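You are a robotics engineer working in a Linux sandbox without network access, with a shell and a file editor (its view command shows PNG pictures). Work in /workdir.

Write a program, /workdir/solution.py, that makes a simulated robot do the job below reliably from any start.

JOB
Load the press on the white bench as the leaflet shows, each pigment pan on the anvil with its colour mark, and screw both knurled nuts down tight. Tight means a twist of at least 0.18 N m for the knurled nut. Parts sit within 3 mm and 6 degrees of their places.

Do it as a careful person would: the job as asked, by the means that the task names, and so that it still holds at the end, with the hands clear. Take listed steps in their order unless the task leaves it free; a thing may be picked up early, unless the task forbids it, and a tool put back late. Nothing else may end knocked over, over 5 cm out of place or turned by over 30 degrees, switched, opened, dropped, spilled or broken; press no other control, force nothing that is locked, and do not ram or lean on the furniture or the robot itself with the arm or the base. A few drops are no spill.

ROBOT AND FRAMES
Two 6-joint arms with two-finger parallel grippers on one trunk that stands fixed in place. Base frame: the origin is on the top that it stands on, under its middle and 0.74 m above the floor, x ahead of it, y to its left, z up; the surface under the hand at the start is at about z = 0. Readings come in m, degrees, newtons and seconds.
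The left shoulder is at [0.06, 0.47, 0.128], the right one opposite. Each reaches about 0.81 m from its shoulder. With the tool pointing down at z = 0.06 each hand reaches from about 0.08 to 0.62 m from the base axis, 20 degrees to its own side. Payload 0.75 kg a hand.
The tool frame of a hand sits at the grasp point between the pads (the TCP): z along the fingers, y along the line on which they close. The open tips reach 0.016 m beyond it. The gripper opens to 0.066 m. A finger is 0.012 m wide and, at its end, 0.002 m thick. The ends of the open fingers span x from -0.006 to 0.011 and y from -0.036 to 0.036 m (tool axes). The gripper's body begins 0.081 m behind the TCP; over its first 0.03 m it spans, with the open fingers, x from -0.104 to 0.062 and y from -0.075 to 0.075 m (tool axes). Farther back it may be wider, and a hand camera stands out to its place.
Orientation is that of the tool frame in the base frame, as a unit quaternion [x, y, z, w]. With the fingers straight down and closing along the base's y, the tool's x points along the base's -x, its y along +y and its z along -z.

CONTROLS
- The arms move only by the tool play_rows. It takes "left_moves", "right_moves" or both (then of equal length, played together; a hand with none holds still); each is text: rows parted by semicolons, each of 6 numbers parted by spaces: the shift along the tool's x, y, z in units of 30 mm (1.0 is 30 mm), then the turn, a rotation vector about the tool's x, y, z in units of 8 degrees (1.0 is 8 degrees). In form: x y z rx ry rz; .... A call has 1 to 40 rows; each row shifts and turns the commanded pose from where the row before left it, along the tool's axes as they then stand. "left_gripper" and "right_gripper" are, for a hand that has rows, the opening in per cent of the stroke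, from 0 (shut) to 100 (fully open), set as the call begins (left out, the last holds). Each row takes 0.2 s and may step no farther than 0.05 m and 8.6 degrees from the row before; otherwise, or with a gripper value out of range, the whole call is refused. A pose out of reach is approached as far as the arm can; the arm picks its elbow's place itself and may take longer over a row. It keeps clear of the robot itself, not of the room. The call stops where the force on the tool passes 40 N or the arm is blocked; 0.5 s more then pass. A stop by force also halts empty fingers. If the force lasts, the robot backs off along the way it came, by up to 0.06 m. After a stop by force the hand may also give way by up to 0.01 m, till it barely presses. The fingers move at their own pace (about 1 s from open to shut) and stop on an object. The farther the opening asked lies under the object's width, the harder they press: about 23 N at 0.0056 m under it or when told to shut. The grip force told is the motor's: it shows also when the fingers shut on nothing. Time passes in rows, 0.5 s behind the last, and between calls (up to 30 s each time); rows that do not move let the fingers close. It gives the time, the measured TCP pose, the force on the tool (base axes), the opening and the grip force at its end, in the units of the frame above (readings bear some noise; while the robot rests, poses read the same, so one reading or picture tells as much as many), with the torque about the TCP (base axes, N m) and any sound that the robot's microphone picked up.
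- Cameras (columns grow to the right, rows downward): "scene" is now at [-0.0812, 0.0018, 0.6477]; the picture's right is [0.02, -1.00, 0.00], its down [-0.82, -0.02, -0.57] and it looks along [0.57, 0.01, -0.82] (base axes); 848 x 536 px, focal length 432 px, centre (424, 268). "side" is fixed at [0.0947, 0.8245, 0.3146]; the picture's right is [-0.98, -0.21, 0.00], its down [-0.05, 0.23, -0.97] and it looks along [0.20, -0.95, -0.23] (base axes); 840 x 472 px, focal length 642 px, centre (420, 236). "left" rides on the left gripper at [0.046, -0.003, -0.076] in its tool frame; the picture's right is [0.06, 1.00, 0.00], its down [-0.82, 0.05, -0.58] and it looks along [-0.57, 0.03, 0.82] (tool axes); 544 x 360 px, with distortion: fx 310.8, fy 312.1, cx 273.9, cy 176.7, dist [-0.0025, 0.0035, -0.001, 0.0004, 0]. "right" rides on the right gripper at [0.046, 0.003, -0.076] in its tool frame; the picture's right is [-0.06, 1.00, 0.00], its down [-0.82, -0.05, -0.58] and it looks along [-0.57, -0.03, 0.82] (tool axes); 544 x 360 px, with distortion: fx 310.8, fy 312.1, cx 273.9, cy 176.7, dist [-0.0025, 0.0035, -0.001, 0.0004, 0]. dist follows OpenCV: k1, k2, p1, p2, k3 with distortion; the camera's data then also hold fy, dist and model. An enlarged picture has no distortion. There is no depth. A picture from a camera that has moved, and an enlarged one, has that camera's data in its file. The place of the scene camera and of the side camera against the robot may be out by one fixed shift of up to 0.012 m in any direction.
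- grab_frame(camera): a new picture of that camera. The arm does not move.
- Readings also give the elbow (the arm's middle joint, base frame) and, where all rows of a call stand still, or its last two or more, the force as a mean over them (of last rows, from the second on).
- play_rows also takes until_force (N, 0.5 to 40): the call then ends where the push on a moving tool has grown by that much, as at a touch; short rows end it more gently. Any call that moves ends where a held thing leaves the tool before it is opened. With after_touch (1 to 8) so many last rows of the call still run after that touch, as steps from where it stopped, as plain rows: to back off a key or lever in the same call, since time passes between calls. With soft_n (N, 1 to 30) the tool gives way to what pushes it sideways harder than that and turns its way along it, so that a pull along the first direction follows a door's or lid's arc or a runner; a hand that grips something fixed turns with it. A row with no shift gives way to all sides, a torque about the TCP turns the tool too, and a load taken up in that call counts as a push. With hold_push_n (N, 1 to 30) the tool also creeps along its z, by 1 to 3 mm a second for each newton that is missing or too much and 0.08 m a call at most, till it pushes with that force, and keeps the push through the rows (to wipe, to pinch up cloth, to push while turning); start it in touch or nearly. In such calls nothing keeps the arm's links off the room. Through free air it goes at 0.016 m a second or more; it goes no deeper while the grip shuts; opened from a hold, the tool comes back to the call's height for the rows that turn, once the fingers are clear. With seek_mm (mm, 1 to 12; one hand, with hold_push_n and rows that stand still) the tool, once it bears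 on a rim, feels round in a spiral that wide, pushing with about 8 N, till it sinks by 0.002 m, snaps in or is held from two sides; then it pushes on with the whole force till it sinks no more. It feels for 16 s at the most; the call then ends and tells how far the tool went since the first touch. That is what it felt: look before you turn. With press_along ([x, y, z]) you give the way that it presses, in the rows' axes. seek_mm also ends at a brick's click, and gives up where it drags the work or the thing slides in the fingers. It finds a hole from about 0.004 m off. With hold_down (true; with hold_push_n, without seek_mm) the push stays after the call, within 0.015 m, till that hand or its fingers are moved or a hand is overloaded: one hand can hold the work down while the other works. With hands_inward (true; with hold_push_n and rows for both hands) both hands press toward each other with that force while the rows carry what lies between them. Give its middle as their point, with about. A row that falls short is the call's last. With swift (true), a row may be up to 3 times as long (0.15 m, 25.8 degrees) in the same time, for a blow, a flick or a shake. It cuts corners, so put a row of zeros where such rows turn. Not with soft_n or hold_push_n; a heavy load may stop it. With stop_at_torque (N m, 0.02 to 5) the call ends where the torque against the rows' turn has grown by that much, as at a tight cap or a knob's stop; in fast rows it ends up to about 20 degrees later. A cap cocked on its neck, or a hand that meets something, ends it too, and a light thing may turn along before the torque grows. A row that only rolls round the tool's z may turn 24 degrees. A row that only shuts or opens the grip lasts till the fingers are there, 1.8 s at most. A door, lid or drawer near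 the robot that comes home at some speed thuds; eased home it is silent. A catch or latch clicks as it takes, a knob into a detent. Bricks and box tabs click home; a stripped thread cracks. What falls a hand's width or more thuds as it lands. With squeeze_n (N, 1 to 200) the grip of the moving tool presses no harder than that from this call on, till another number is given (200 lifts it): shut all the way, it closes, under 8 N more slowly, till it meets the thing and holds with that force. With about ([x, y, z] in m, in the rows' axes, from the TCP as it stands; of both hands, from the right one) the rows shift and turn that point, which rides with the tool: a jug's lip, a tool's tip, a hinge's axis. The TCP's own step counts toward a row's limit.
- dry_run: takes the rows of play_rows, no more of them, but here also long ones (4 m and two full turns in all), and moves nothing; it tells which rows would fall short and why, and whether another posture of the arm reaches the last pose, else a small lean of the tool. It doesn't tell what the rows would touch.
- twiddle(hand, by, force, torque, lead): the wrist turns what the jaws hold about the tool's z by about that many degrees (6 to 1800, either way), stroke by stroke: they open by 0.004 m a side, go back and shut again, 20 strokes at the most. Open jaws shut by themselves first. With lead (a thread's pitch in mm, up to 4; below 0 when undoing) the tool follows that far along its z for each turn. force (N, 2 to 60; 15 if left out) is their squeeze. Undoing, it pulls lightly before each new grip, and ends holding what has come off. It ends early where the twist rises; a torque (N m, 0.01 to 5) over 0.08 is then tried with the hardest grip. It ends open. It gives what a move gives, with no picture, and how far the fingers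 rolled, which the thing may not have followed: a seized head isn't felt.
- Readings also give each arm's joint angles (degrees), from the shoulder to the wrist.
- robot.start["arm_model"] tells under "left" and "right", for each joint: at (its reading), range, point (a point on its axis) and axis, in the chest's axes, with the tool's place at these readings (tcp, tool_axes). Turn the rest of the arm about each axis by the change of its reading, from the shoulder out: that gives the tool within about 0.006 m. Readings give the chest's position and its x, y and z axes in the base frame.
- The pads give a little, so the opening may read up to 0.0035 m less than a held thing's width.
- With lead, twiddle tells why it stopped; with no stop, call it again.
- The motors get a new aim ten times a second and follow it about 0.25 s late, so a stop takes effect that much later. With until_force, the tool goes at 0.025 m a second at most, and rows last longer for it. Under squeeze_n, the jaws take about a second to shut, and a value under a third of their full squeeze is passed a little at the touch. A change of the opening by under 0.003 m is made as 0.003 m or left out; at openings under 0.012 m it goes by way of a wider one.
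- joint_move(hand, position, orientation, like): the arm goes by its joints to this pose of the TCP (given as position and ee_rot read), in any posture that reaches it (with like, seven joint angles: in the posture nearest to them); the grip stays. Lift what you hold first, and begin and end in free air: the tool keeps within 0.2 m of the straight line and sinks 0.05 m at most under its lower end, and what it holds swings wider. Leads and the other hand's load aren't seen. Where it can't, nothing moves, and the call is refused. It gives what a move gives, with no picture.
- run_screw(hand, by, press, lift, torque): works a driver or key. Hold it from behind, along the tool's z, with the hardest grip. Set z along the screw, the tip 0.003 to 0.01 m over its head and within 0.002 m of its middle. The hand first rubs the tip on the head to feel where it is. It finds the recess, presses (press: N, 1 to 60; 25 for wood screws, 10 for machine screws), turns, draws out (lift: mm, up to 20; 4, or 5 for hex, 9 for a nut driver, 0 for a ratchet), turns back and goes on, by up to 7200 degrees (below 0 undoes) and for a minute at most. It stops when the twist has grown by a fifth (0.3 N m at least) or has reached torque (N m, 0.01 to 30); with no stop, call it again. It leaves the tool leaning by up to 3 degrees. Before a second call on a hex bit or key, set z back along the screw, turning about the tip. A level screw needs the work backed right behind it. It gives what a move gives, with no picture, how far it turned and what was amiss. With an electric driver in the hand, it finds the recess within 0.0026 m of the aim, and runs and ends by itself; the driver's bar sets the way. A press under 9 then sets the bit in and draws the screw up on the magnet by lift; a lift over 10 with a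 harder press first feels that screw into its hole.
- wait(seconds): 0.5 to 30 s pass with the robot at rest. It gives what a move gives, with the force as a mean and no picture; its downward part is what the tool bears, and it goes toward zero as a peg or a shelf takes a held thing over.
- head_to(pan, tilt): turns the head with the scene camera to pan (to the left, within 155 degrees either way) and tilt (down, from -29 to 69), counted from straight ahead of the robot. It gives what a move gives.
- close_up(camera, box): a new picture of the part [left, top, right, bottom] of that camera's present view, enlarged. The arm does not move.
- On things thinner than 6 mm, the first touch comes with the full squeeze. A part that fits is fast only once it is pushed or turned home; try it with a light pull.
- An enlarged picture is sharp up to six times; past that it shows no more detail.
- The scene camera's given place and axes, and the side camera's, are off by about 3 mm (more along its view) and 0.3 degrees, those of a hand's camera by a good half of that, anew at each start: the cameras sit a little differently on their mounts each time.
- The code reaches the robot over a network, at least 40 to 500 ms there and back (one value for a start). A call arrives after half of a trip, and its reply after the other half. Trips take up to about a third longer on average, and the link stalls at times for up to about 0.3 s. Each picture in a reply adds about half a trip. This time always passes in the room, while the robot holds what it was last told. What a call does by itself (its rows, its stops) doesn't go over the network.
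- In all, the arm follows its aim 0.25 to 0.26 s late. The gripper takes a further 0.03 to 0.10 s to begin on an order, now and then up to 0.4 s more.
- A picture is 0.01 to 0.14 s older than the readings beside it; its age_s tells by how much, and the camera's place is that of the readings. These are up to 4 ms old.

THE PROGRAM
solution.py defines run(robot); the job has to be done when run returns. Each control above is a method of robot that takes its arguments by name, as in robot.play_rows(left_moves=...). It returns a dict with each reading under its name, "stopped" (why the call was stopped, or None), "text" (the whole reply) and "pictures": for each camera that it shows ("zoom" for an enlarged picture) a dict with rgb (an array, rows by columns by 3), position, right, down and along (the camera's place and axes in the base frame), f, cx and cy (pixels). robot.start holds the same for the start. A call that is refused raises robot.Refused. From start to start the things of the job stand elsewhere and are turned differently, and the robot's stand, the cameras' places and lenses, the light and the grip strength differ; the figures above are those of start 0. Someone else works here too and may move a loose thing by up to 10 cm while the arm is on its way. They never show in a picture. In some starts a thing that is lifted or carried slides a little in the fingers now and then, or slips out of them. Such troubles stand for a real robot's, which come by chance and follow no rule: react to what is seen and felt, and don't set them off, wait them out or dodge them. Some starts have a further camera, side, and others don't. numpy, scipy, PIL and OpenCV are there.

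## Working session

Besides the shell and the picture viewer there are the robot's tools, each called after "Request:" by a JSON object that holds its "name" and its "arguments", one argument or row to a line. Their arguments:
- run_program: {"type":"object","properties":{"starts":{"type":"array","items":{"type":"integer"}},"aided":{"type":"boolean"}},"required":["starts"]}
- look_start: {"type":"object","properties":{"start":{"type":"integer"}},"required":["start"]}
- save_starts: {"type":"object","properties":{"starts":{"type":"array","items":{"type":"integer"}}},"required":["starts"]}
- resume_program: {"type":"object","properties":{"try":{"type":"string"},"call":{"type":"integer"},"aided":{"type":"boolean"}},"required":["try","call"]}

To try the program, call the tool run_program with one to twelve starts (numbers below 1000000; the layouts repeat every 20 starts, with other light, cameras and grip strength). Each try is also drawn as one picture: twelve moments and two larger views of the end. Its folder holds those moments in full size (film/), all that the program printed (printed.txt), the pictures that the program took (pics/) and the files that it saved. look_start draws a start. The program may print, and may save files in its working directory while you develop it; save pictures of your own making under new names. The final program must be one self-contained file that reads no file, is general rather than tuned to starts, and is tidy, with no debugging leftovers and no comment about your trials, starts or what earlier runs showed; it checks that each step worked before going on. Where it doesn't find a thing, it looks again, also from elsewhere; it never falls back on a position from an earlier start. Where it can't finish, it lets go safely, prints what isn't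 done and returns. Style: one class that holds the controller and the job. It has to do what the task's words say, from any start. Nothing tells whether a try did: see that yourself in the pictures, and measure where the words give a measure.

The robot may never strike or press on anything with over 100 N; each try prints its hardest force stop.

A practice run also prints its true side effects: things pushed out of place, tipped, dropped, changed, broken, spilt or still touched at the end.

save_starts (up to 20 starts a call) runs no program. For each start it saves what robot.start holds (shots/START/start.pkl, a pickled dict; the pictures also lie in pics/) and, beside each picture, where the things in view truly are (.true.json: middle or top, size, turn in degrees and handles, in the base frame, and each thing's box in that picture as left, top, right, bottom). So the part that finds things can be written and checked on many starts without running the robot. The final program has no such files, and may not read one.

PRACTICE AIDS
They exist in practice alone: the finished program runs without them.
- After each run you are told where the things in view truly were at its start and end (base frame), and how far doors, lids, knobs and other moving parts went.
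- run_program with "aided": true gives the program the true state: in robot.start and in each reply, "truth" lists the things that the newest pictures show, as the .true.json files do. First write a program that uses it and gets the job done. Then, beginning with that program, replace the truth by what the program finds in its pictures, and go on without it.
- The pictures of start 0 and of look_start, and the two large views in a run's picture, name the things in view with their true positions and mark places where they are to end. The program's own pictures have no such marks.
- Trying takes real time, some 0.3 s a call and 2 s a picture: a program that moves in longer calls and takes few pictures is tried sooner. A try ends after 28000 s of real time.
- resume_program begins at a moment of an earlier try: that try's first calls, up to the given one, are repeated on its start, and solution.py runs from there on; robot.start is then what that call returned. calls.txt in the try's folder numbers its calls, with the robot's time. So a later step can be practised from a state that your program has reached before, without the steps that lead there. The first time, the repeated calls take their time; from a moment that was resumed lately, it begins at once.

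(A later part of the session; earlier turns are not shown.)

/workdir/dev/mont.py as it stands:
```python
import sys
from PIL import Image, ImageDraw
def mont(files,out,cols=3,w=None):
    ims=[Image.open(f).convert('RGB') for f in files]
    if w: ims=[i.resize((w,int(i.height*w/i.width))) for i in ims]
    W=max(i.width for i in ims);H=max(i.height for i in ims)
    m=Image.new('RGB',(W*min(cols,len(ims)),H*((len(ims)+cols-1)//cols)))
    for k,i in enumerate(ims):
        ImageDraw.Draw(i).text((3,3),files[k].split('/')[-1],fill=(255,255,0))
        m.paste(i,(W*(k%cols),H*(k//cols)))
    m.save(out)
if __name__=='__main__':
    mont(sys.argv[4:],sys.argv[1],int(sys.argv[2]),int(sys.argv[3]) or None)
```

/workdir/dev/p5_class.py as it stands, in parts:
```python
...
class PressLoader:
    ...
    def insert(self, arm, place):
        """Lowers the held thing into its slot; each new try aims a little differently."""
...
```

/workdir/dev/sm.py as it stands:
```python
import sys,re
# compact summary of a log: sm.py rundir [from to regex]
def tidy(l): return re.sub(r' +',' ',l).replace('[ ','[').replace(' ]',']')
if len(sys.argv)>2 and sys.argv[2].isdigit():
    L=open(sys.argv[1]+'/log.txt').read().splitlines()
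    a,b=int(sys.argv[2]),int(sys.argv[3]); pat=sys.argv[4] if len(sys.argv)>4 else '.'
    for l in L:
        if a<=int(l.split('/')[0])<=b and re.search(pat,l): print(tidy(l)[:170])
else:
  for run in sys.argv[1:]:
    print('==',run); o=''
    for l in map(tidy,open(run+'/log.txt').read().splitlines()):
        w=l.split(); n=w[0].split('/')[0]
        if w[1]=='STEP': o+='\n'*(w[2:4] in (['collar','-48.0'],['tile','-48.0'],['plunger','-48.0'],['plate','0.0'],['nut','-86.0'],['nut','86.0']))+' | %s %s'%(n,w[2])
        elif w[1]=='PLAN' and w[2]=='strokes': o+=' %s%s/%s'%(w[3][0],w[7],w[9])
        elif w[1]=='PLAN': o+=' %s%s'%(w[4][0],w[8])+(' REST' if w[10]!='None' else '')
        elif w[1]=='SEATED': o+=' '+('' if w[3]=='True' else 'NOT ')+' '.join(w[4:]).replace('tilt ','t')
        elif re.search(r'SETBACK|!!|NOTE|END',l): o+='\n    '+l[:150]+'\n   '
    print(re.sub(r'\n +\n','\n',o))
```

View /tmp/m.png

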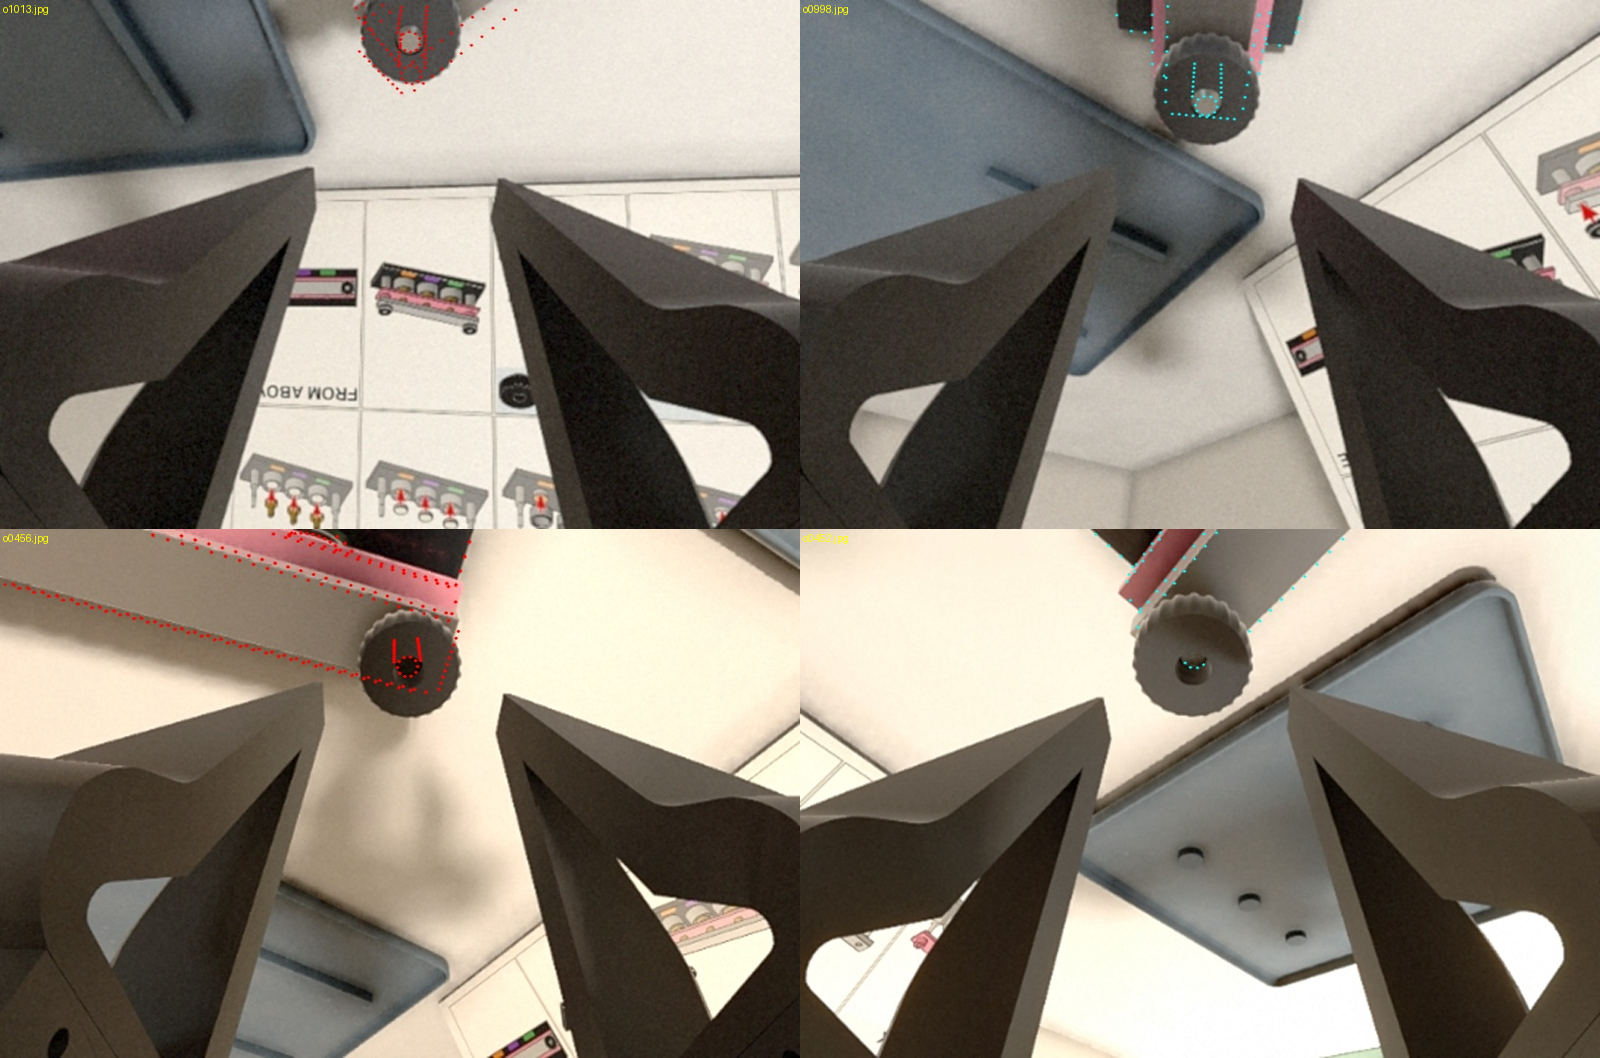

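```bash
cd /workdir; python3 dev/sm.py runs/027_start13 755 812 'see|SETB|found|held|insert|SEAT|lower|mv' | cut -c1-130 | head -70; python3 dev/sm.py runs/027_start7 470 560 'see|SETB|found|held|insert|SEAT|lower|mv' | cut -c1-130 | head -50
```

```text
755/1564 mv 5 z140.7 miss [1.9 -1.5 -6.4 -0.3 0.4 -0.1] bias [1.3 -0.2 -1.2 -0.1 0.1 -0.1] F [-0.4 -0.6 -7.5] w26.0 post [36. 77. 
756/1566 mv 8 z143.3 miss [2.3 -1.1 -0.3 0. 0.2 -0.1] bias [0. 0. 0. 0. 0. 0.] F [1.8 2.2 4.5] w26.0 post [63. 65. -9.]
757/1566 see nut ok 0.77/79/4z [1.1 -0.1 -1.3 0.5 -1.7 0.] sd [0.8 0.6 0.8 1. 1.4 1.5]
757/1566 held [-3.1 -0.1 1.5 -0.1 14.7 -0.1]
758/1566 see press ok 0.80/71/3 [0.3 0.3 0. 0.2 0.1 0.] sd [0.8 0.7 0.8 0.3 0.3 0.3]
760/1571 see press ok 0.82/36/2 [0.4 0.2 -0.5 -0.2 -0.2 -0.] sd [0.9 0.9 0.9 0.3 0.3 0.3]
761/1571 see press ok 0.80/36/3z [-0.3 0.4 0.2 0.1 0. 0.1] sd [0.7 0.7 0.8 0.3 0.3 0.2]
761/1571 insert
763/1575 see nut ok 0.78/79/1z [0.5 -0. -0.7 0.2 -0.4 0.] sd [0.6 0.1 0.7 0.7 1.2 1.5]
763/1575 held [-3.2 -0.2 1.9 -0.1 14.4 -0.1]
764/1575 see press ok 0.79/24/1 [-0.3 -0.2 -0.1 -0.2 0.1 -0.1] sd [0.6 0.6 0.7 0.2 0.2 0.2]
774/1599 lower 2.5
775/1600 mv 2 z112.2 miss [-0.4 -1.2 -0.7 0.1 -0.2 -0.1] bias [1.6 -0.6 0.7 0.2 -0.3 0.1] F [7.2 9. 10.5] w26.0 post [40. 73. -1.]
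776/1601 mv 2 z109.7 miss [0.4 -0.7 -0.2 -0.1 -0. -0.1] bias [1.4 -1. 0.7 0.3 -0.4 0.] F [3. 3.3 5.4] w26.0 post [42. 72. -1.]
777/1602 mv 2 z107.2 miss [0.2 -0.6 -0.7 -0.1 -0. 0.] bias [1.6 -1.3 0.7 0.2 -0.4 -0.] F [2.6 2.8 4.5] w26.0 post [42. 72. -1.]
778/1604 mv 2 z105.6 miss [0.7 -0.8 -0.1 -0.1 -0. -0.1] bias [1.7 -1.6 0.7 0.2 -0.4 -0.] F [1.9 2.4 8.6] w26.0 post [42. 71. -1.]
778/1604 lower -> -0.6
780/1607 mv 4 z129.1 miss [0.5 0.3 -6.2 -0.4 0.5 -0.] bias [1.7 -1.6 0.7 0.2 -0.4 -0.] F [0.1 0.2 -7.2] w39.1 post [38. 76. -1.]
781/1607 see press NO 0.73/13/1 [0.1 -0.3 -0.3 -0.1 -0. -0.1] sd [0.8 0.9 0.7 0.2 0.2 0.4]
781/1607 see press NO 0.73/13/1 [0.1 -0.5 -0.6 -0.4 -0.1 -0.1] sd [6.5 6.5 2.8 0.7 0.7 3.1]
782/1607 see press ok 0.47/22/6 [14. -0.7 0. -0.2 0.1 0.1] sd [6.1 6.1 2.1 0.2 0.2 3.]
783/1607 see nut ok 0.59/103/54z [-10.5 10.1 -0.7 -0.3 0.4 0.3] sd [1.9 1.8 2.2 3. 3. 1.1]
783/1607 SEATED nut False [-8.2 0.1 -1.4] tilt 0.5
784/1611 mv 11 z164.4 miss [1.3 -3.7 -11.7 -1.2 0.5 -0.3] bias [0. 0. 0. 0. 0. 0.] F [15.7 18.3 4.5] w39.1 post [41. 72. -37.]
785/1611 see nut ok 0.87/50/4 [-2.4 1.7 5.7 0.8 1.7 -0.] sd [2.5 2.4 1.4 1. 1. 1.5]
787/1615 see nut ok 0.65/103/1z [0.5 -0.2 -0. 0.6 -0.8 0.] sd [1.2 0.9 1.4 1. 1. 1.5]
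790/1621 mv 5 z140.0 miss [0.6 -1.6 -5.5 -0.1 0.1 0.3] bias [0. 0. 0. 0. 0. 0.] F [1. 0. -7.3] w27.6 post [45. 69. -39.]
791/1624 mv 9 z144.2 miss [-0.6 -0.5 -1.1 0. -0.1 0.5] bias [0. 0. 0. 0. 0. 0.] F [0.7 1.9 4.7] w27.6 post [70. 54. -9.]
792/1624 see nut ok 0.81/82/3z [0.5 -0.1 -0.3 0.5 -2.4 0.] sd [0.8 0.6 0.8 1. 1.4 1.5]
792/1624 held [-3.8 -0.2 2.7 -0.4 21.9 -0.2]
793/1624 see press ok 0.66/56/33 [-2.8 1.2 -2.4 0.4 0.3 -0.9] sd [1.3 1.2 1.5 0.3 0.3 0.5]
795/1629 see press NO 0.90/19/20 [-3.9 1. -3.9 0. -0.5 -0.2] sd [1.1 1.1 1.2 0.3 0.3 0.3]
795/1629 see press NO 0.87/18/3 [-4.7 0.1 -1.4 -0.3 -0.7 -0.8] sd [6.5 6.6 3. 0.8 0.8 3.1]
796/1629 see press ok 0.88/21/1 [-5. 1.1 0.1 -0. -0.1 -0.6] sd [6.1 6.1 2.4 0.3 0.3 3.]
797/1629 see press ok 0.84/26/6z [-1.4 -0.8 3.1 0.3 0.2 0.2] sd [1. 1. 1.8 0.3 0.3 0.5]
797/1629 insert
799/1634 see nut ok 0.80/82/0z [0.3 -0. -0.3 0.2 -0.7 0.] sd [0.6 0.1 0.6 0.7 1.2 1.5]
799/1634 held [-3.8 -0.2 2.7 -0.5 21.4 -0.2]
800/1634 see press ok 0.75/24/5 [0.1 0.3 -1.8 0. -0.1 -0.] sd [0.7 0.8 1.1 0.3 0.3 0.3]
802/1639 lower 2.5
803/1640 mv 2 z114.8 miss [-1.1 -1.3 2. 0.1 0.1 0.1] bias [0.4 0.4 0.2 0.2 -0.3 0.2] F [6.5 7.9 6.7] w27.4 post [52. 60. -2.]
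804/1641 mv 2 z112.3 miss [0.2 -0.2 3.6 0.2 0.1 -0.] bias [0. -0.2 0.2 0.2 -0.2 0.3] F [5.5 6.1 3.4] w27.1 post [53. 59. -2.]
805/1643 mv 2 z111.1 miss [-0.2 -2.1 -8.2 -0.8 0.8 -0.2] bias [0.1 -0.3 0.2 0.3 -0.1 0.3] F [8.4 9.2 -2.8] w27.1 post [53. 59. -2.
805/1643 lower -> 11.8
805/1643 SETBACK the knurled nut does not go down
806/1644 mv 4 z149.3 miss [2.7 -0.4 -4.5 -0.3 0.4 -0.1] bias [0.1 -0.3 0.2 0.3 -0.1 0.3] F [2. 0.5 -7.1] w27.1 post [49. 64. -2.]
807/1647 mv 8 z145.5 miss [-0.5 0.6 -0.7 0.2 0.2 -0.] bias [0. 0. 0. 0. 0. 0.] F [1.1 1.6 5.3] w27.1 post [69. 57. -11.]
808/1647 see nut NO 0.85/80/96z [-2.2 -0.2 0.3 -1.3 12.8 -0.1] sd [0.6 0.1 0.6 0.6 1.2 1.5]
808/1647 see nut ok 0.87/80/12z [-2.6 -0.2 0.6 -1.4 13.1 -0.2] sd [3.1 0.1 3.1 0.6 8.1 1.5]
808/1647 held [-5.4 -0.2 3.9 0.1 34.4 -0.2]
809/1647 see press ok 0.81/60/2 [0.6 -0.3 -0.6 0.2 0.1 0.1] sd [2.3 2.3 1.3 0.2 0.3 1.1]
811/1652 see press NO 0.82/19/2 [-1. 0.4 -0. 0.3 0.2 0.] sd [1.4 1.4 1.1 0.3 0.3 0.4]
811/1652 see press NO 0.81/18/2 [-1.8 -0. 1. 0.6 0.3 0.3] sd [6.5 6.6 3. 0.8 0.8 3.1]
812/1652 see press NO 0.81/19/2 [-1.6 -0.4 1.3 0.3 0.2 0.2] sd [6.2 6.2 2.3 0.3 0.3 3.]
812/1652 SETBACK the press is not in sight
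470/912 mv 2 z82.0 miss [-0.3 -0.3 -5.2 -0. 0.1 0.] bias [0.8 -0.2 2.8 -0.5 -0.4 0.] F [1.9 -2.8 14.4] w34.9 post [67. 73. -0.]
471/913 mv 2 z78.5 miss [-0.3 -0.2 -8.7 0.4 0.5 0.] bias [0.7 -0.3 2.8 -0.5 -0.4 0.] F [2.2 -1.1 16.] w34.9 post [68. 72. -0.]
472/914 mv 2 z75.0 miss [-0.3 -0.2 -12.1 0.5 0.5 0.] bias [0.7 -0.4 2.8 -0.4 -0.2 0.1] F [-0.4 1.6 19.4] w34.9 post [68. 72. -0.]
472/914 lower -> 22.4
474/917 mv 4 z101.8 miss [-1.1 0.2 -4.3 0.3 0. -0.4] bias [0.7 -0.4 2.8 -0.4 -0.2 0.1] F [1. -1.8 -6.] w46.8 post [65. 76. -0.]
475/917 see press ok 0.54/136/5 [0.5 -0.3 -0. -0.1 -0.1 -0.1] sd [1. 0.9 0.7 0.2 0.2 0.4]
475/917 see bar ok 0.85/96/1 [-3.4 -0.7 -1.8 -0.1 -0.1 0.] sd [1. 0.9 1.2 0.3 0.3 0.2]
476/917 see plate NO 0.35/114/24 [5. -3. 4.3 -4. 2.3 -0.] sd [1.5 1.5 1.6 3. 3. 1.]
477/920 mv 4 z131.2 miss [-1.3 0.1 -4.5 0.4 0.2 -0.1] bias [0.7 -0.4 2.8 -0.4 -0.2 0.1] F [2.2 -1.9 -5.6] w46.8 post [62. 80. -1.]
478/920 see press ok 0.58/140/3 [-0.3 0.2 -0.1 0. 0. 0.1] sd [0.7 0.7 0.7 0.2 0.2 0.2]
478/920 see bar ok 0.82/164/1 [-2.7 -1.5 -1.8 -0.1 -0.1 0.1] sd [0.9 0.8 1.1 0.3 0.3 0.2]
479/920 see plate ok 0.79/138/27 [0.6 -0.3 22.1 -0.5 0.1 0.2] sd [4. 4. 4. 6. 6. 1.]
479/920 SEATED plate False [-1.1 0.3 19.8] tilt 0.5
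480/923 mv 6 z152.1 miss [-1.2 0.2 -10.2 1. 0.8 -0.6] bias [0. 0. 0. 0. 0. 0.] F [-3.1 3.6 -3.4] w46.8 post [57. 85. -1.]
481/923 see plate ok 0.79/139/3 [-0. -0.1 2.7 -0.3 -0.1 0.2] sd [2.1 2.1 1.3 0.7 0.4 1.]
481/923 see press ok 0.77/104/4 [-0.6 -0. -0.4 -0.1 0.1 0.2] sd [0.7 0.7 0.7 0.2 0.2 0.2]
481/923 see bar ok 0.75/168/3 [-1. -1.4 -0.6 -0. 0. 0.3] sd [0.9 0.7 0.9 0.3 0.2 0.2]
483/927 see plate ok 0.80/144/3 [-1.4 -0.3 1.1 0.2 0. 0.1] sd [0.9 0.8 1.3 0.5 0.4 0.2]
486/934 mv 5 z121.8 miss [-1.3 -0.9 -2.7 0.1 -0.1 -0.3] bias [0. 0. 0. 0. 0. 0.] F [0.9 -2.3 -5.7] w34.9 post [62. 80. -1.]
487/936 mv 8 z133.1 miss [0.1 1.1 2. 0.1 -0.3 -0.2] bias [0. 0. 0. 0. 0. 0.] F [1.4 -1.8 3.9] w34.9 post [60. 81. -8.]
488/936 see plate ok 0.77/146/1 [-0.5 0.1 -0.4 -0.1 -0.1 -0.1] sd [0.8 0.6 0.8 1. 1.4 1.5]
488/936 held [0.5 0.1 0.2 0. -0.1 0.5]
489/936 see press ok 0.69/165/7 [0.2 -0.2 0.3 -0.1 -0.3 -0.] sd [0.8 0.8 0.8 0.2 0.2 0.2]
489/936 see bar NO 0.37/53/351 [85.8 10.3 50.5 0.3 0.5 -0.3] sd [0.9 0.8 1.1 0.3 0.3 0.2]
491/940 see press ok 0.75/112/8 [-0.6 0.1 -0.7 0. -0.2 -0.2] sd [0.7 0.7 0.8 0.2 0.2 0.2]
491/940 see bar ok 0.84/67/1 [-1.5 -0.7 -0.3 0. 0.3 0.1] sd [0.9 0.8 1.2 0.3 0.3 0.2]
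493/945 see press ok 0.74/103/4 [-0.1 0.1 0. 0.1 -0.1 0.1] sd [0.5 0.4 0.6 0.2 0.2 0.2]
493/945 see bar NO 0.85/39/1 [-2.6 -1.6 -1.1 -0.2 0. 0.] sd [0.8 0.7 1.1 0.3 0.3 0.2]
493/945 insert
496/951 see plate ok 0.80/146/0 [0.1 0. -0.1 -0.1 -0. -0.] sd [0.6 0.1 0.6 0.4 1. 0.1]
496/951 held [0.5 0.2 0.3 0.1 -0.1 0.5]
499/958 lower 2.5
500/960 mv 2 z109.8 miss [-0.5 1.1 -1.6 -0.1 0. -0.] bias [0. -0.2 2. -0.3 -0.3 -0.] F [1. 0.2 4.7] w34.9 post [63. 78. -1.]
501/961 mv 2 z107.3 miss [-0.2 1.1 -1.7 -0.1 0. -0.] bias [-0.2 0.3 2. -0.3 -0.3 -0.] F [0.7 -0.2 4.5] w34.9 post [64. 78. -1.]
502/962 mv 2 z104.8 miss [0.8 0.1 -0.5 -0.2 -0. -0.] bias [-0.3 0.8 2. -0.3 -0.3 -0.1] F [2. -0.7 3.5] w34.9 post [64. 77. -0.]
502/962 lower -> 0.3
503/962 see plate ok 0.81/146/0 [-0.1 -0. 0.1 -0. -0. 0.] sd [0.5 0.1 0.6 0.4 1. 0.1]
503/962 held [0.5 0.1 0.2 0.1 -0.1 0.4]
503/962 lower 3.5 11
504/963 mv 2 z101.8 miss [0.7 0.2 -1.1 -0.1 0. -0.1] bias [0. 0.9 2. -0.4 -0.3 -0.1] F [2.7 -1.6 3.3] w34.9 post [65. 76. -1.]
505/964 mv 2 z98.3 miss [0.6 0. -0.3 0.1 0.1 -0.1] bias [0.3 0.9 2. -0.4 -0.3 -0.1] F [2.5 -2.6 3.2] w34.9 post [66. 75. -1.]
506/966 mv 2 z94.8 miss [0.6 -0.1 -1.3 0.2 0.3 -0.1] bias [0.6 0.9 2. -0.4 -0.2 -0.1] F [0.6 -1.3 3.5] w34.9 post [66. 75. -0.]
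507/967 mv 2 z91.3 miss [0.8 -0.7 0.5 -0.2 -0.3 -0.1] bias [0.8 0.8 2. -0.3 -0.1 -0.2] F [-3. 4. 1.5] w34.9 post [66. 75. -1.]
508/968 mv 2 z87.8 miss [0.3 0.5 -1.3 -0. -0.1 -0.1] bias [1.1 0.6 2. -0.4 -0.2 -0.2] F [-0.5 0.1 3.3] w34.9 post [66. 74. -1.]
509/969 mv 2 z84.3 miss [-0.2 0.5 -3.2 0.1 -0.1 -0.1] bias [1.2 0.8 2. -0.4 -0.3 -0.2] F [0.1 -0.5 3.9] w34.9 post [66. 74. -1.]
510/970 mv 2 z80.8 miss [-0.3 0.5 -6.2 0.1 -0.1 -0.1] bias [1.1 1. 2. -0.4 -0.3 -0.2] F [3.1 -3.8 12.8] w34.9 post [66. 74. -1.]
511/971 mv 2 z77.3 miss [-0.4 0.6 -9.7 0.3 0.1 0.] bias [1. 1.2 2. -0.3 -0.3 -0.3] F [1.4 -2.7 16.2] w34.9 post [67. 73. -1.]
512/973 mv 2 z73.8 miss [-0.3 0.5 -13. 0.8 0.4 0.] bias [0.9 1.4 2. -0.2 -0.3 -0.3] F [-0.3 0.7 19.1] w34.9 post [67. 72. -1.]
512/973 lower -> 21.4
514/976 mv 4 z101.9 miss [-2.7 -0.3 -4.9 0.3 0.3 -0.] bias [0.9 1.4 2. -0.2 -0.3 -0.3] F [2.6 -3.5 -5.5] w46.8 post [65. 76. -1.]
```

```bash
cd /workdir; python3 - <<'E'
import sys; sys.path.insert(0,'dev')
import glob
run='runs/027_start7'
pics=[f for f in sorted(glob.glob(run+'/pics/*.png')) if '/000_' not in f]
calls=[int(l.split()[0]) for l in open(run+'/calls.txt') if 'grab_frame' in l or 'close_up' in l]
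P=dict(zip(calls[::-1],pics[::-1]))
import os
os.system('python3 dev/mont.py /tmp/m.png 2 800 '+' '.join(P[n] for n in (476,481,489,491)))
E
python3 dev/sm.py runs/027_start7 455 472 'mv|lower|held'| cut -c1-130;  python3 dev/sm.py runs/027_start7 548 577 'mv|lower|held|SEAT'| cut -c1-130
```

```text
456/892 held [0.1 0.3 -0.5 0.5 0.3 0.1]
459/900 lower 2.5
460/901 mv 2 z108.9 miss [-0.1 0.3 -0.4 -0.1 0.1 0.] bias [1.1 -0.4 2.8 -0.2 -0.1 -0.1] F [2. -0.2 4.9] w34.9 post [65. 77. -1.]
461/902 mv 2 z106.4 miss [0.8 -0. 1. -0.3 -0.3 0.] bias [1. -0.2 2.8 -0.2 -0. -0.1] F [-2.5 4. 0.3] w34.9 post [65. 76. -1.]
462/903 mv 2 z105.2 miss [0.7 0.2 0.1 -0.2 -0.4 0.] bias [1.3 -0.2 2.8 -0.3 -0.1 -0.] F [-1. 1.3 2.9] w34.9 post [65. 76. -1.]
463/904 mv 2 z104.2 miss [0.5 0.5 1.3 -0.1 -0.3 0.] bias [1.5 -0.1 2.8 -0.3 -0.3 -0.] F [0.5 -1.3 3.7] w34.9 post [65. 76. -1.]
463/904 lower -> -1.3
464/904 held [0.1 0.3 -0.6 0.5 0.3 0.1]
464/904 lower 3.5 11
465/906 mv 2 z99.5 miss [-0.4 -0.3 2. 0. -0. 0.] bias [1.7 0.1 2.8 -0.4 -0.4 -0.] F [2.9 -3.5 2.2] w34.9 post [66. 75. -1.]
466/907 mv 2 z96.0 miss [-0.5 -0.2 0.9 0. -0. 0.] bias [1.5 0. 2.8 -0.4 -0.4 -0.] F [-2. 3.5 1.2] w34.9 post [66. 74. -1.]
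467/908 mv 2 z92.5 miss [-0.5 -0.1 0. -0.1 -0.1 0.] bias [1.3 -0.1 2.8 -0.4 -0.4 -0.] F [-1.3 1.6 3.2] w34.9 post [66. 74. -1.]
468/910 mv 2 z89.0 miss [-0.5 0. 0.3 0. -0. 0.] bias [1.1 -0.1 2.8 -0.4 -0.4 0.] F [1.2 -0.9 3.4] w34.9 post [67. 73. -1.]
469/911 mv 2 z85.5 miss [-0.3 -0.3 -1.8 -0.2 0.1 0.] bias [0.9 -0.1 2.8 -0.4 -0.4 0.] F [-2.3 2.7 6.2] w34.9 post [67. 73. -0.]
470/912 mv 2 z82.0 miss [-0.3 -0.3 -5.2 -0. 0.1 0.] bias [0.8 -0.2 2.8 -0.5 -0.4 0.] F [1.9 -2.8 14.4] w34.9 post [67. 73. -0.]
471/913 mv 2 z78.5 miss [-0.3 -0.2 -8.7 0.4 0.5 0.] bias [0.7 -0.3 2.8 -0.5 -0.4 0.] F [2.2 -1.1 16.] w34.9 post [68. 72. -0.]
472/914 mv 2 z75.0 miss [-0.3 -0.2 -12.1 0.5 0.5 0.] bias [0.7 -0.4 2.8 -0.4 -0.2 0.1] F [-0.4 1.6 19.4] w34.9 post [68. 72. -0.]
472/914 lower -> 22.4
554/1038 held [-0.1 0.2 -0.8 0.2 2.2 0.2]
556/1043 lower 2.5
557/1044 mv 2 z107.9 miss [0.5 -0. 0.9 -0.2 -0.2 0.2] bias [-0.1 -0.4 0.3 -0.1 0.1 0.] F [-1.3 1.6 3.3] w34.9 post [67. 74. -0.]
558/1046 mv 2 z105.4 miss [-0.1 0.4 0.3 -0.1 -0.1 0.3] bias [0. -0.4 0.3 -0.2 -0. 0.1] F [-0.1 -1.6 3.8] w34.9 post [67. 74. -1.]
559/1047 mv 2 z104.3 miss [-0.5 -0. 0.2 -0.3 -0.1 0.1] bias [-0. -0.2 0.3 -0.2 -0.1 0.2] F [1.8 -0.4 4.1] w34.9 post [67. 74. -0.]
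559/1047 lower -> 0.1
560/1047 held [-0.1 0.2 -0.8 0.2 2.3 0.3]
560/1047 lower 3.5 11
561/1048 mv 2 z100.6 miss [-0.5 0. 1.2 -0. 0.1 0.2] bias [-0.2 -0.2 0.3 -0.3 -0.1 0.3] F [2.4 -1.6 4.1] w34.9 post [68. 72. -0.]
562/1049 mv 2 z97.1 miss [-0.7 0.1 -0.3 -0. 0.1 0.2] bias [-0.4 -0.1 0.3 -0.4 -0.1 0.3] F [1. -0.1 4.1] w34.9 post [68. 72. -0.]
563/1050 mv 2 z93.6 miss [-0.7 0.1 -1.1 -0. 0.1 0.2] bias [-0.7 -0.1 0.3 -0.4 -0. 0.4] F [1.1 -0.6 3.5] w34.9 post [68. 71. -0.]
564/1052 mv 2 z90.1 miss [-0.3 -0.3 -0.8 -0.1 -0.1 0.2] bias [-1. -0. 0.3 -0.4 0. 0.5] F [0.6 -0.7 3.9] w34.9 post [69. 71. -0.]
565/1053 mv 2 z86.6 miss [-0.2 -0.8 -0.2 0.1 0.1 0.1] bias [-1.1 -0.2 0.3 -0.4 -0. 0.6] F [2.9 -1.1 4.4] w34.9 post [70. 70. -0.]
566/1054 mv 2 z83.1 miss [-0.3 -0.5 -1.3 0.3 0.2 0.1] bias [-1.2 -0.5 0.3 -0.4 0. 0.6] F [0.6 0.7 4.1] w34.9 post [70. 69. -0.]
567/1055 mv 2 z79.6 miss [-0.3 -0.8 -1.5 0. -0. 0.1] bias [-1.3 -0.7 0.3 -0.3 0.1 0.6] F [0.7 -1.2 4.3] w34.9 post [70. 69. -0.]
568/1056 mv 2 z76.1 miss [-0.2 -0.7 -2.2 0.1 0.1 0.1] bias [-1.4 -1. 0.3 -0.3 0.1 0.7] F [2.6 -1.5 4.1] w34.9 post [71. 69. -0.]
569/1057 mv 2 z72.6 miss [-0.5 -0.8 -1.8 -0.1 -0.1 -0.1] bias [-1.5 -1.3 0.3 -0.3 0.1 0.7] F [0.5 2.1 3.2] w34.9 post [71. 68. 0.]
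570/1059 mv 2 z69.1 miss [-0.7 -1. -2.6 -0.1 -0.1 -0.1] bias [-1.7 -1.6 0.3 -0.3 0.1 0.7] F [1.9 1.1 4.1] w34.9 post [71. 68. 0.]
571/1060 mv 2 z65.6 miss [-0.9 -0.9 -1.8 -0.1 -0.1 0.1] bias [-1.9 -2. 0.3 -0.4 0. 0.7] F [0.6 1. 4.2] w34.9 post [71. 67. -0.]
572/1061 mv 2 z62.7 miss [-0.9 -0.8 -2.3 -0.1 -0.1 0.1] bias [-2.3 -2.3 0.3 -0.4 -0. 0.7] F [0.8 1.5 6.3] w34.9 post [71. 67. -0.]
573/1062 mv 2 z61.7 miss [-0.9 -0.8 -3. -0.1 0. 0.1] bias [-2.6 -2.6 0.3 -0.5 -0.1 0.7] F [0.3 2.2 6.5] w34.9 post [72. 67. -0.]
573/1062 lower -> 0.3
575/1065 mv 4 z87.6 miss [0.5 0.7 -3.7 0.3 0.2 -1.2] bias [-2.6 -2.6 0.3 -0.5 -0.1 0.7] F [2. -2.4 -6.] w46.8 post [70. 70. 2.]
577/1065 SEATED plate True [-0.1 0.2 0.1] tilt 0.4
```

View /tmp/m.png

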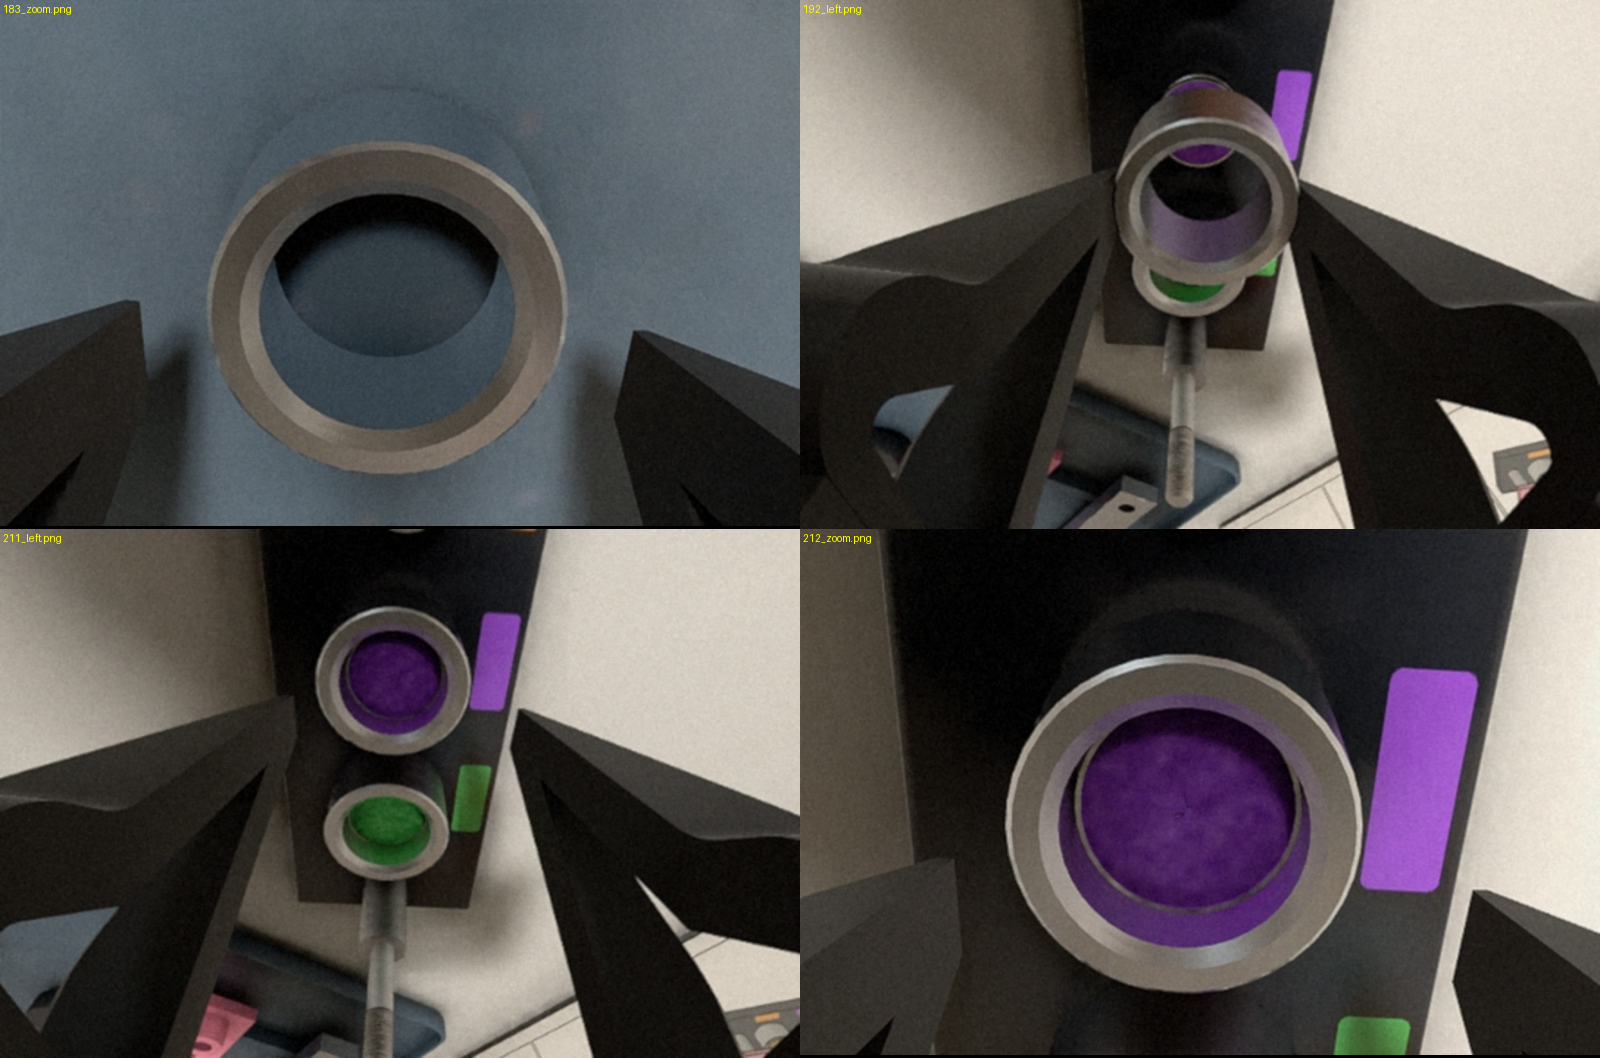

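```bash
cd /workdir; ls runs/027_start7/pics | wc -l; ls runs/027_start7/pics | tail -3; grep -c 'grab_frame\|close_up' runs/027_start7/calls.txt; grep -n 'grab_frame\|close_up' runs/027_start7/calls.txt | head -3; ls runs/027_start7/pics | head -12;  cd runs/027_start7; python3 ../../dev/mont.py /tmp/m.png 2 800 o0476.jpg o0481.jpg o0489.jpg o0491.jpg; du -sh /workdir/runs; df -h /workdir | tail -1
```

```text
670
990_zoom.png
999_zoom.json
999_zoom.png
331
3:3 5.4 s grab_frame
5:5 8.5 s grab_frame
7:7 12.6 s grab_frame
000_left.json
000_left.png
000_right.json
000_right.png
000_scene.json
000_scene.png
000_side.json
000_side.png
004_left.json
004_left.png
006_left.json
006_left.png
1.8G	/workdir/runs
/dev/vda        252G  3.3G   78G   4% /
```

View /tmp/m.png

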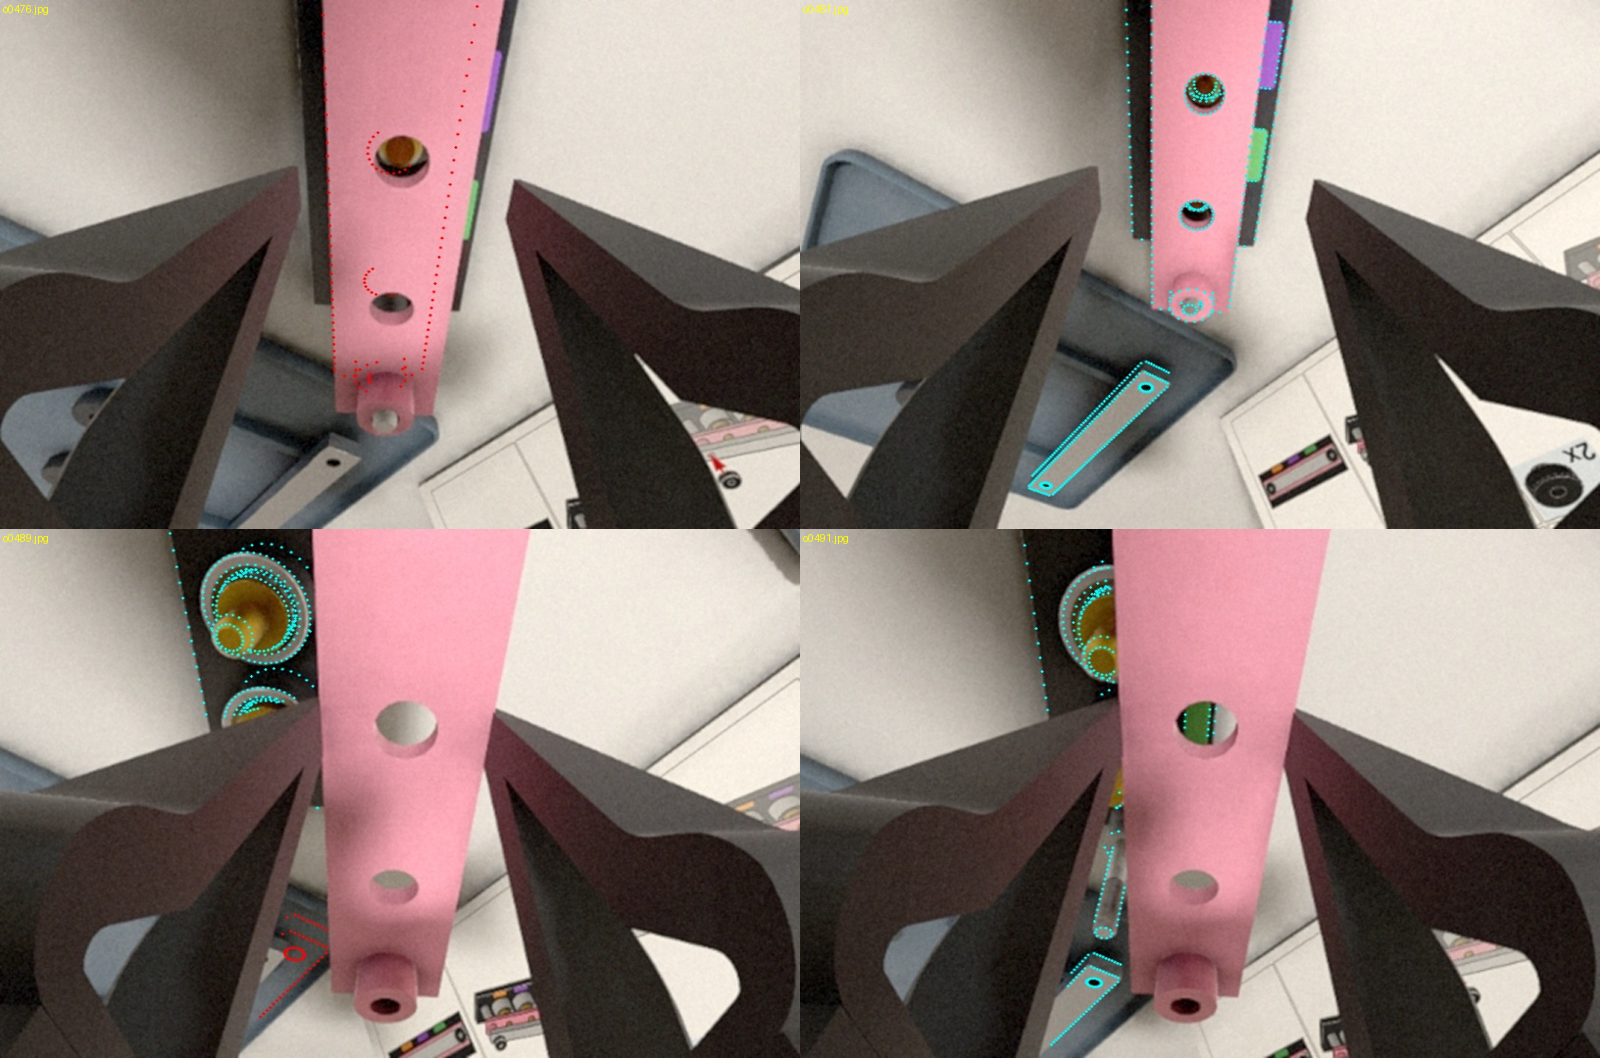

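```bash
cd /workdir; python3 dev/sm.py runs/027_start16 256 290 'see (tile|press)|SETB|held|insert|SEAT|lower|ap |sight' | cut -c1-140 | head -40; python3 dev/sm.py runs/027_start7 838 846 'see nut|held|put_d' | cut -c1-130; cd runs; python3 ../dev/mont.py /tmp/m.png 2 700 027_start16/o0280.jpg 027_start7/o0844.jpg
```

```text
256/508 ap z31.1 miss [-0.2 1.2 -0.5 0.1 -0. -0.1] bias [-0.4 0.2 1.8 -0.1 -0.6 -0.1] F [1.2 -1.1 3.7] w35.9 post [86. 40. -4.]
257/511 ap z31.1 miss [-0.2 0.3 -1.4 -0. -0. -0.2] bias [-0.5 0.6 1.6 -0. -0.6 -0.1] F [0.9 1.2 3.6] w35.9 post [86. 40. -4.]
258/513 ap z31.1 miss [-0.3 0.1 -0.5 -0.1 0.1 -0.1] bias [-0.6 0.8 1.1 -0. -0.6 -0.2] F [0. -0.3 5.] w35.9 post [86. 40. -4.]
260/517 sight
262/522 see tile ok 0.76/62/0z [-0.3 0.1 0. -0.6 0.3 -0.] sd [0.8 0.6 0.8 1. 1.4 1.5]
262/522 held [-3.2 0.2 1.2 0.4 16.3 -0.1]
263/522 see press ok 0.71/269/6 [-0.3 -0.3 0.3 0.1 -0.1 -0.2] sd [1. 0.9 0.7 0.3 0.3 0.3]
263/522 see tile NO 0.18/22/250 [-125.9 -178.4 126.7 8. 27.7 -0.6] sd [1.3 0.9 1.4 0.5 0.5 3.]
264/527 ap z88.3 miss [-3.2 -0.4 3.3 -0.4 -0.1 -0.3] bias [0. 0. 0. 0. 0. 0.] F [1.7 -4.7 4.7] w23.9 post [32. 80. 63.]
265/529 ap z88.3 miss [0.6 0.9 -0.2 -0.1 0.1 0.2] bias [-2.9 -0.2 3. -0.4 -0. -0.2] F [0.2 -2.3 5.1] w23.9 post [32. 80. 63.]
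266/529 see press ok 0.74/345/4 [-0.4 -0. 0.2 0. 0.1 0.] sd [1. 0.9 0.7 0.3 0.3 0.2]
266/529 insert
267/532 ap z60.3 miss [1.4 -0.8 1.9 -0.4 -0.3 0.1] bias [-2.9 -0.2 3. -0.4 -0. -0.2] F [-2.9 10. 0.3] w23.9 post [35. 76. 64.]
268/535 ap z60.3 miss [0.4 -0.8 1.3 -0.3 0.1 0.1] bias [-1.7 -0.9 4.6 -0.7 -0.3 -0.2] F [-5. 18.2 -0.9] w23.9 post [35. 76. 64.]
269/537 ap z60.3 miss [-0.6 0.5 -1.9 -0. 0.2 -0.] bias [-1.5 -1.4 5.5 -0.9 -0.3 -0.1] F [-2.9 8. 2.7] w23.9 post [34. 76. 64.]
270/540 ap z60.3 miss [-1.5 0.5 -1.7 0.4 0.1 0.3] bias [-1.7 -1.2 4.8 -0.9 -0.2 -0.1] F [-1.1 6.7 2.1] w23.9 post [35. 75. 64.]
271/542 ap z60.3 miss [-0.1 0.9 -2.7 0.1 0. 0.1] bias [-2.2 -1. 4.2 -0.7 -0.2 -0.] F [0.3 1.4 4.3] w23.9 post [34. 76. 64.]
271/542 SETBACK the left hand is held up
272/544 sight
274/546 see tile ok 0.74/62/0z [0. 0. -0. -0.1 -0.1 -0.] sd [0.6 0.1 0.7 0.7 1.3 1.5]
274/546 held [-3.2 0.2 1.2 0.5 16.3 -0.1]
275/546 see press ok 0.71/276/5 [-0.5 0.1 -0.1 0.1 0. -0.] sd [2.1 2. 0.7 0.2 0.2 1.]
275/546 see tile NO 0.19/23/238 [-115.5 -168.5 117.4 -3.5 23.9 -0.8] sd [1.3 1. 1.4 0.5 0.5 3.]
276/551 ap z88.3 miss [-1.9 0. 0.8 -0.3 -0.1 0.2] bias [0. 0. 0. 0. 0. 0.] F [-0.9 2.6 2.3] w23.9 post [32. 80. 63.]
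277/551 see press ok 0.73/334/5 [0.2 -0.3 -0.2 -0. 0.1 -0.] sd [0.7 0.5 0.6 0.2 0.2 0.3]
277/551 insert
278/554 ap z60.3 miss [-2.4 0.6 1.5 -0.3 -0.2 0.] bias [0. 0. 0. 0. 0. 0.] F [0.4 1.1 4.4] w23.9 post [33. 77. 64.]
279/557 ap z60.3 miss [0.2 -0.7 0.3 0. 0.2 -0.] bias [-2.2 0.6 1.4 -0.3 -0.2 0.] F [-1.9 6.3 3.4] w23.9 post [35. 76. 65.]
280/557 see tile NO 0.87/18/0z [-0. -0. 0. 0.1 0.1 0.] sd [0.6 0.1 0.7 0.6 1.2 1.5]
280/557 see tile NO 0.87/18/0z [-0. 0. 0. 0.1 0.1 0.] sd [3.1 0.1 3.1 0.6 8.1 1.5]
280/557 NOTE held unseen [-3.2 0.2 1.2 0.5 16.3 -0.1]
280/557 SETBACK the tile cannot be made out in the fingers
281/559 sight
283/561 see tile ok 0.77/62/0z [-0. 0. 0. -0.1 -0.1 -0.] sd [3.1 0.1 3.1 0.6 8.2 1.5]
283/561 held [-3.2 0.3 1.1 0.5 16.2 -0.1]
284/561 see press ok 0.72/282/4 [0.9 0.2 0.8 -0. 0. -0.] sd [2.1 2. 0.7 0.2 0.2 1.]
284/561 see tile NO 0.27/22/262 [-129.1 -181.8 131.8 -3.8 30.2 0.2] sd [1.3 1. 1.3 0.4 0.5 3.]
285/566 ap z88.2 miss [-0.6 -0.2 2.7 -0.5 -0.2 0.1] bias [0. 0. 0. 0. 0. 0.] F [-1.5 6.4 1.3] w23.9 post [32. 80. 63.]
286/569 ap z88.2 miss [-1.9 -0.4 -2.7 -0.1 0.1 -0.] bias [-0.6 -0. 2.5 -0.4 -0.1 0.1] F [-2.2 3.1 1.9] w23.9 post [32. 80. 63.]
287/571 ap z88.2 miss [0.4 0.8 -1. 0.4 0.2 0.2] bias [-1.9 -0.2 0.7 -0.5 -0.1 0.1] F [-1.1 1.3 3.1] w23.9 post [34. 79. 63.]
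838/1672 see nut ok 0.60/103/2z [-0.1 -0.4 0.4 0.2 1.4 -0.] sd [0.9 0.8 1.4 0.6 0.6 3.2]
842/1681 put_down
844/1686 see nut NO 0.41/82/1z [-0.4 -0.1 0.7 -0.1 0.9 -0.] sd [0.8 0.6 0.8 1. 1.4 1.5]
844/1686 see nut NO 0.41/81/0z [-0.4 -0.1 0.9 -0. 1. -0.] sd [3.1 0.6 3.1 1. 8.1 1.5]
844/1686 NOTE held unseen [0.1 0. -0.2 0.1 0.2 -0.]
```

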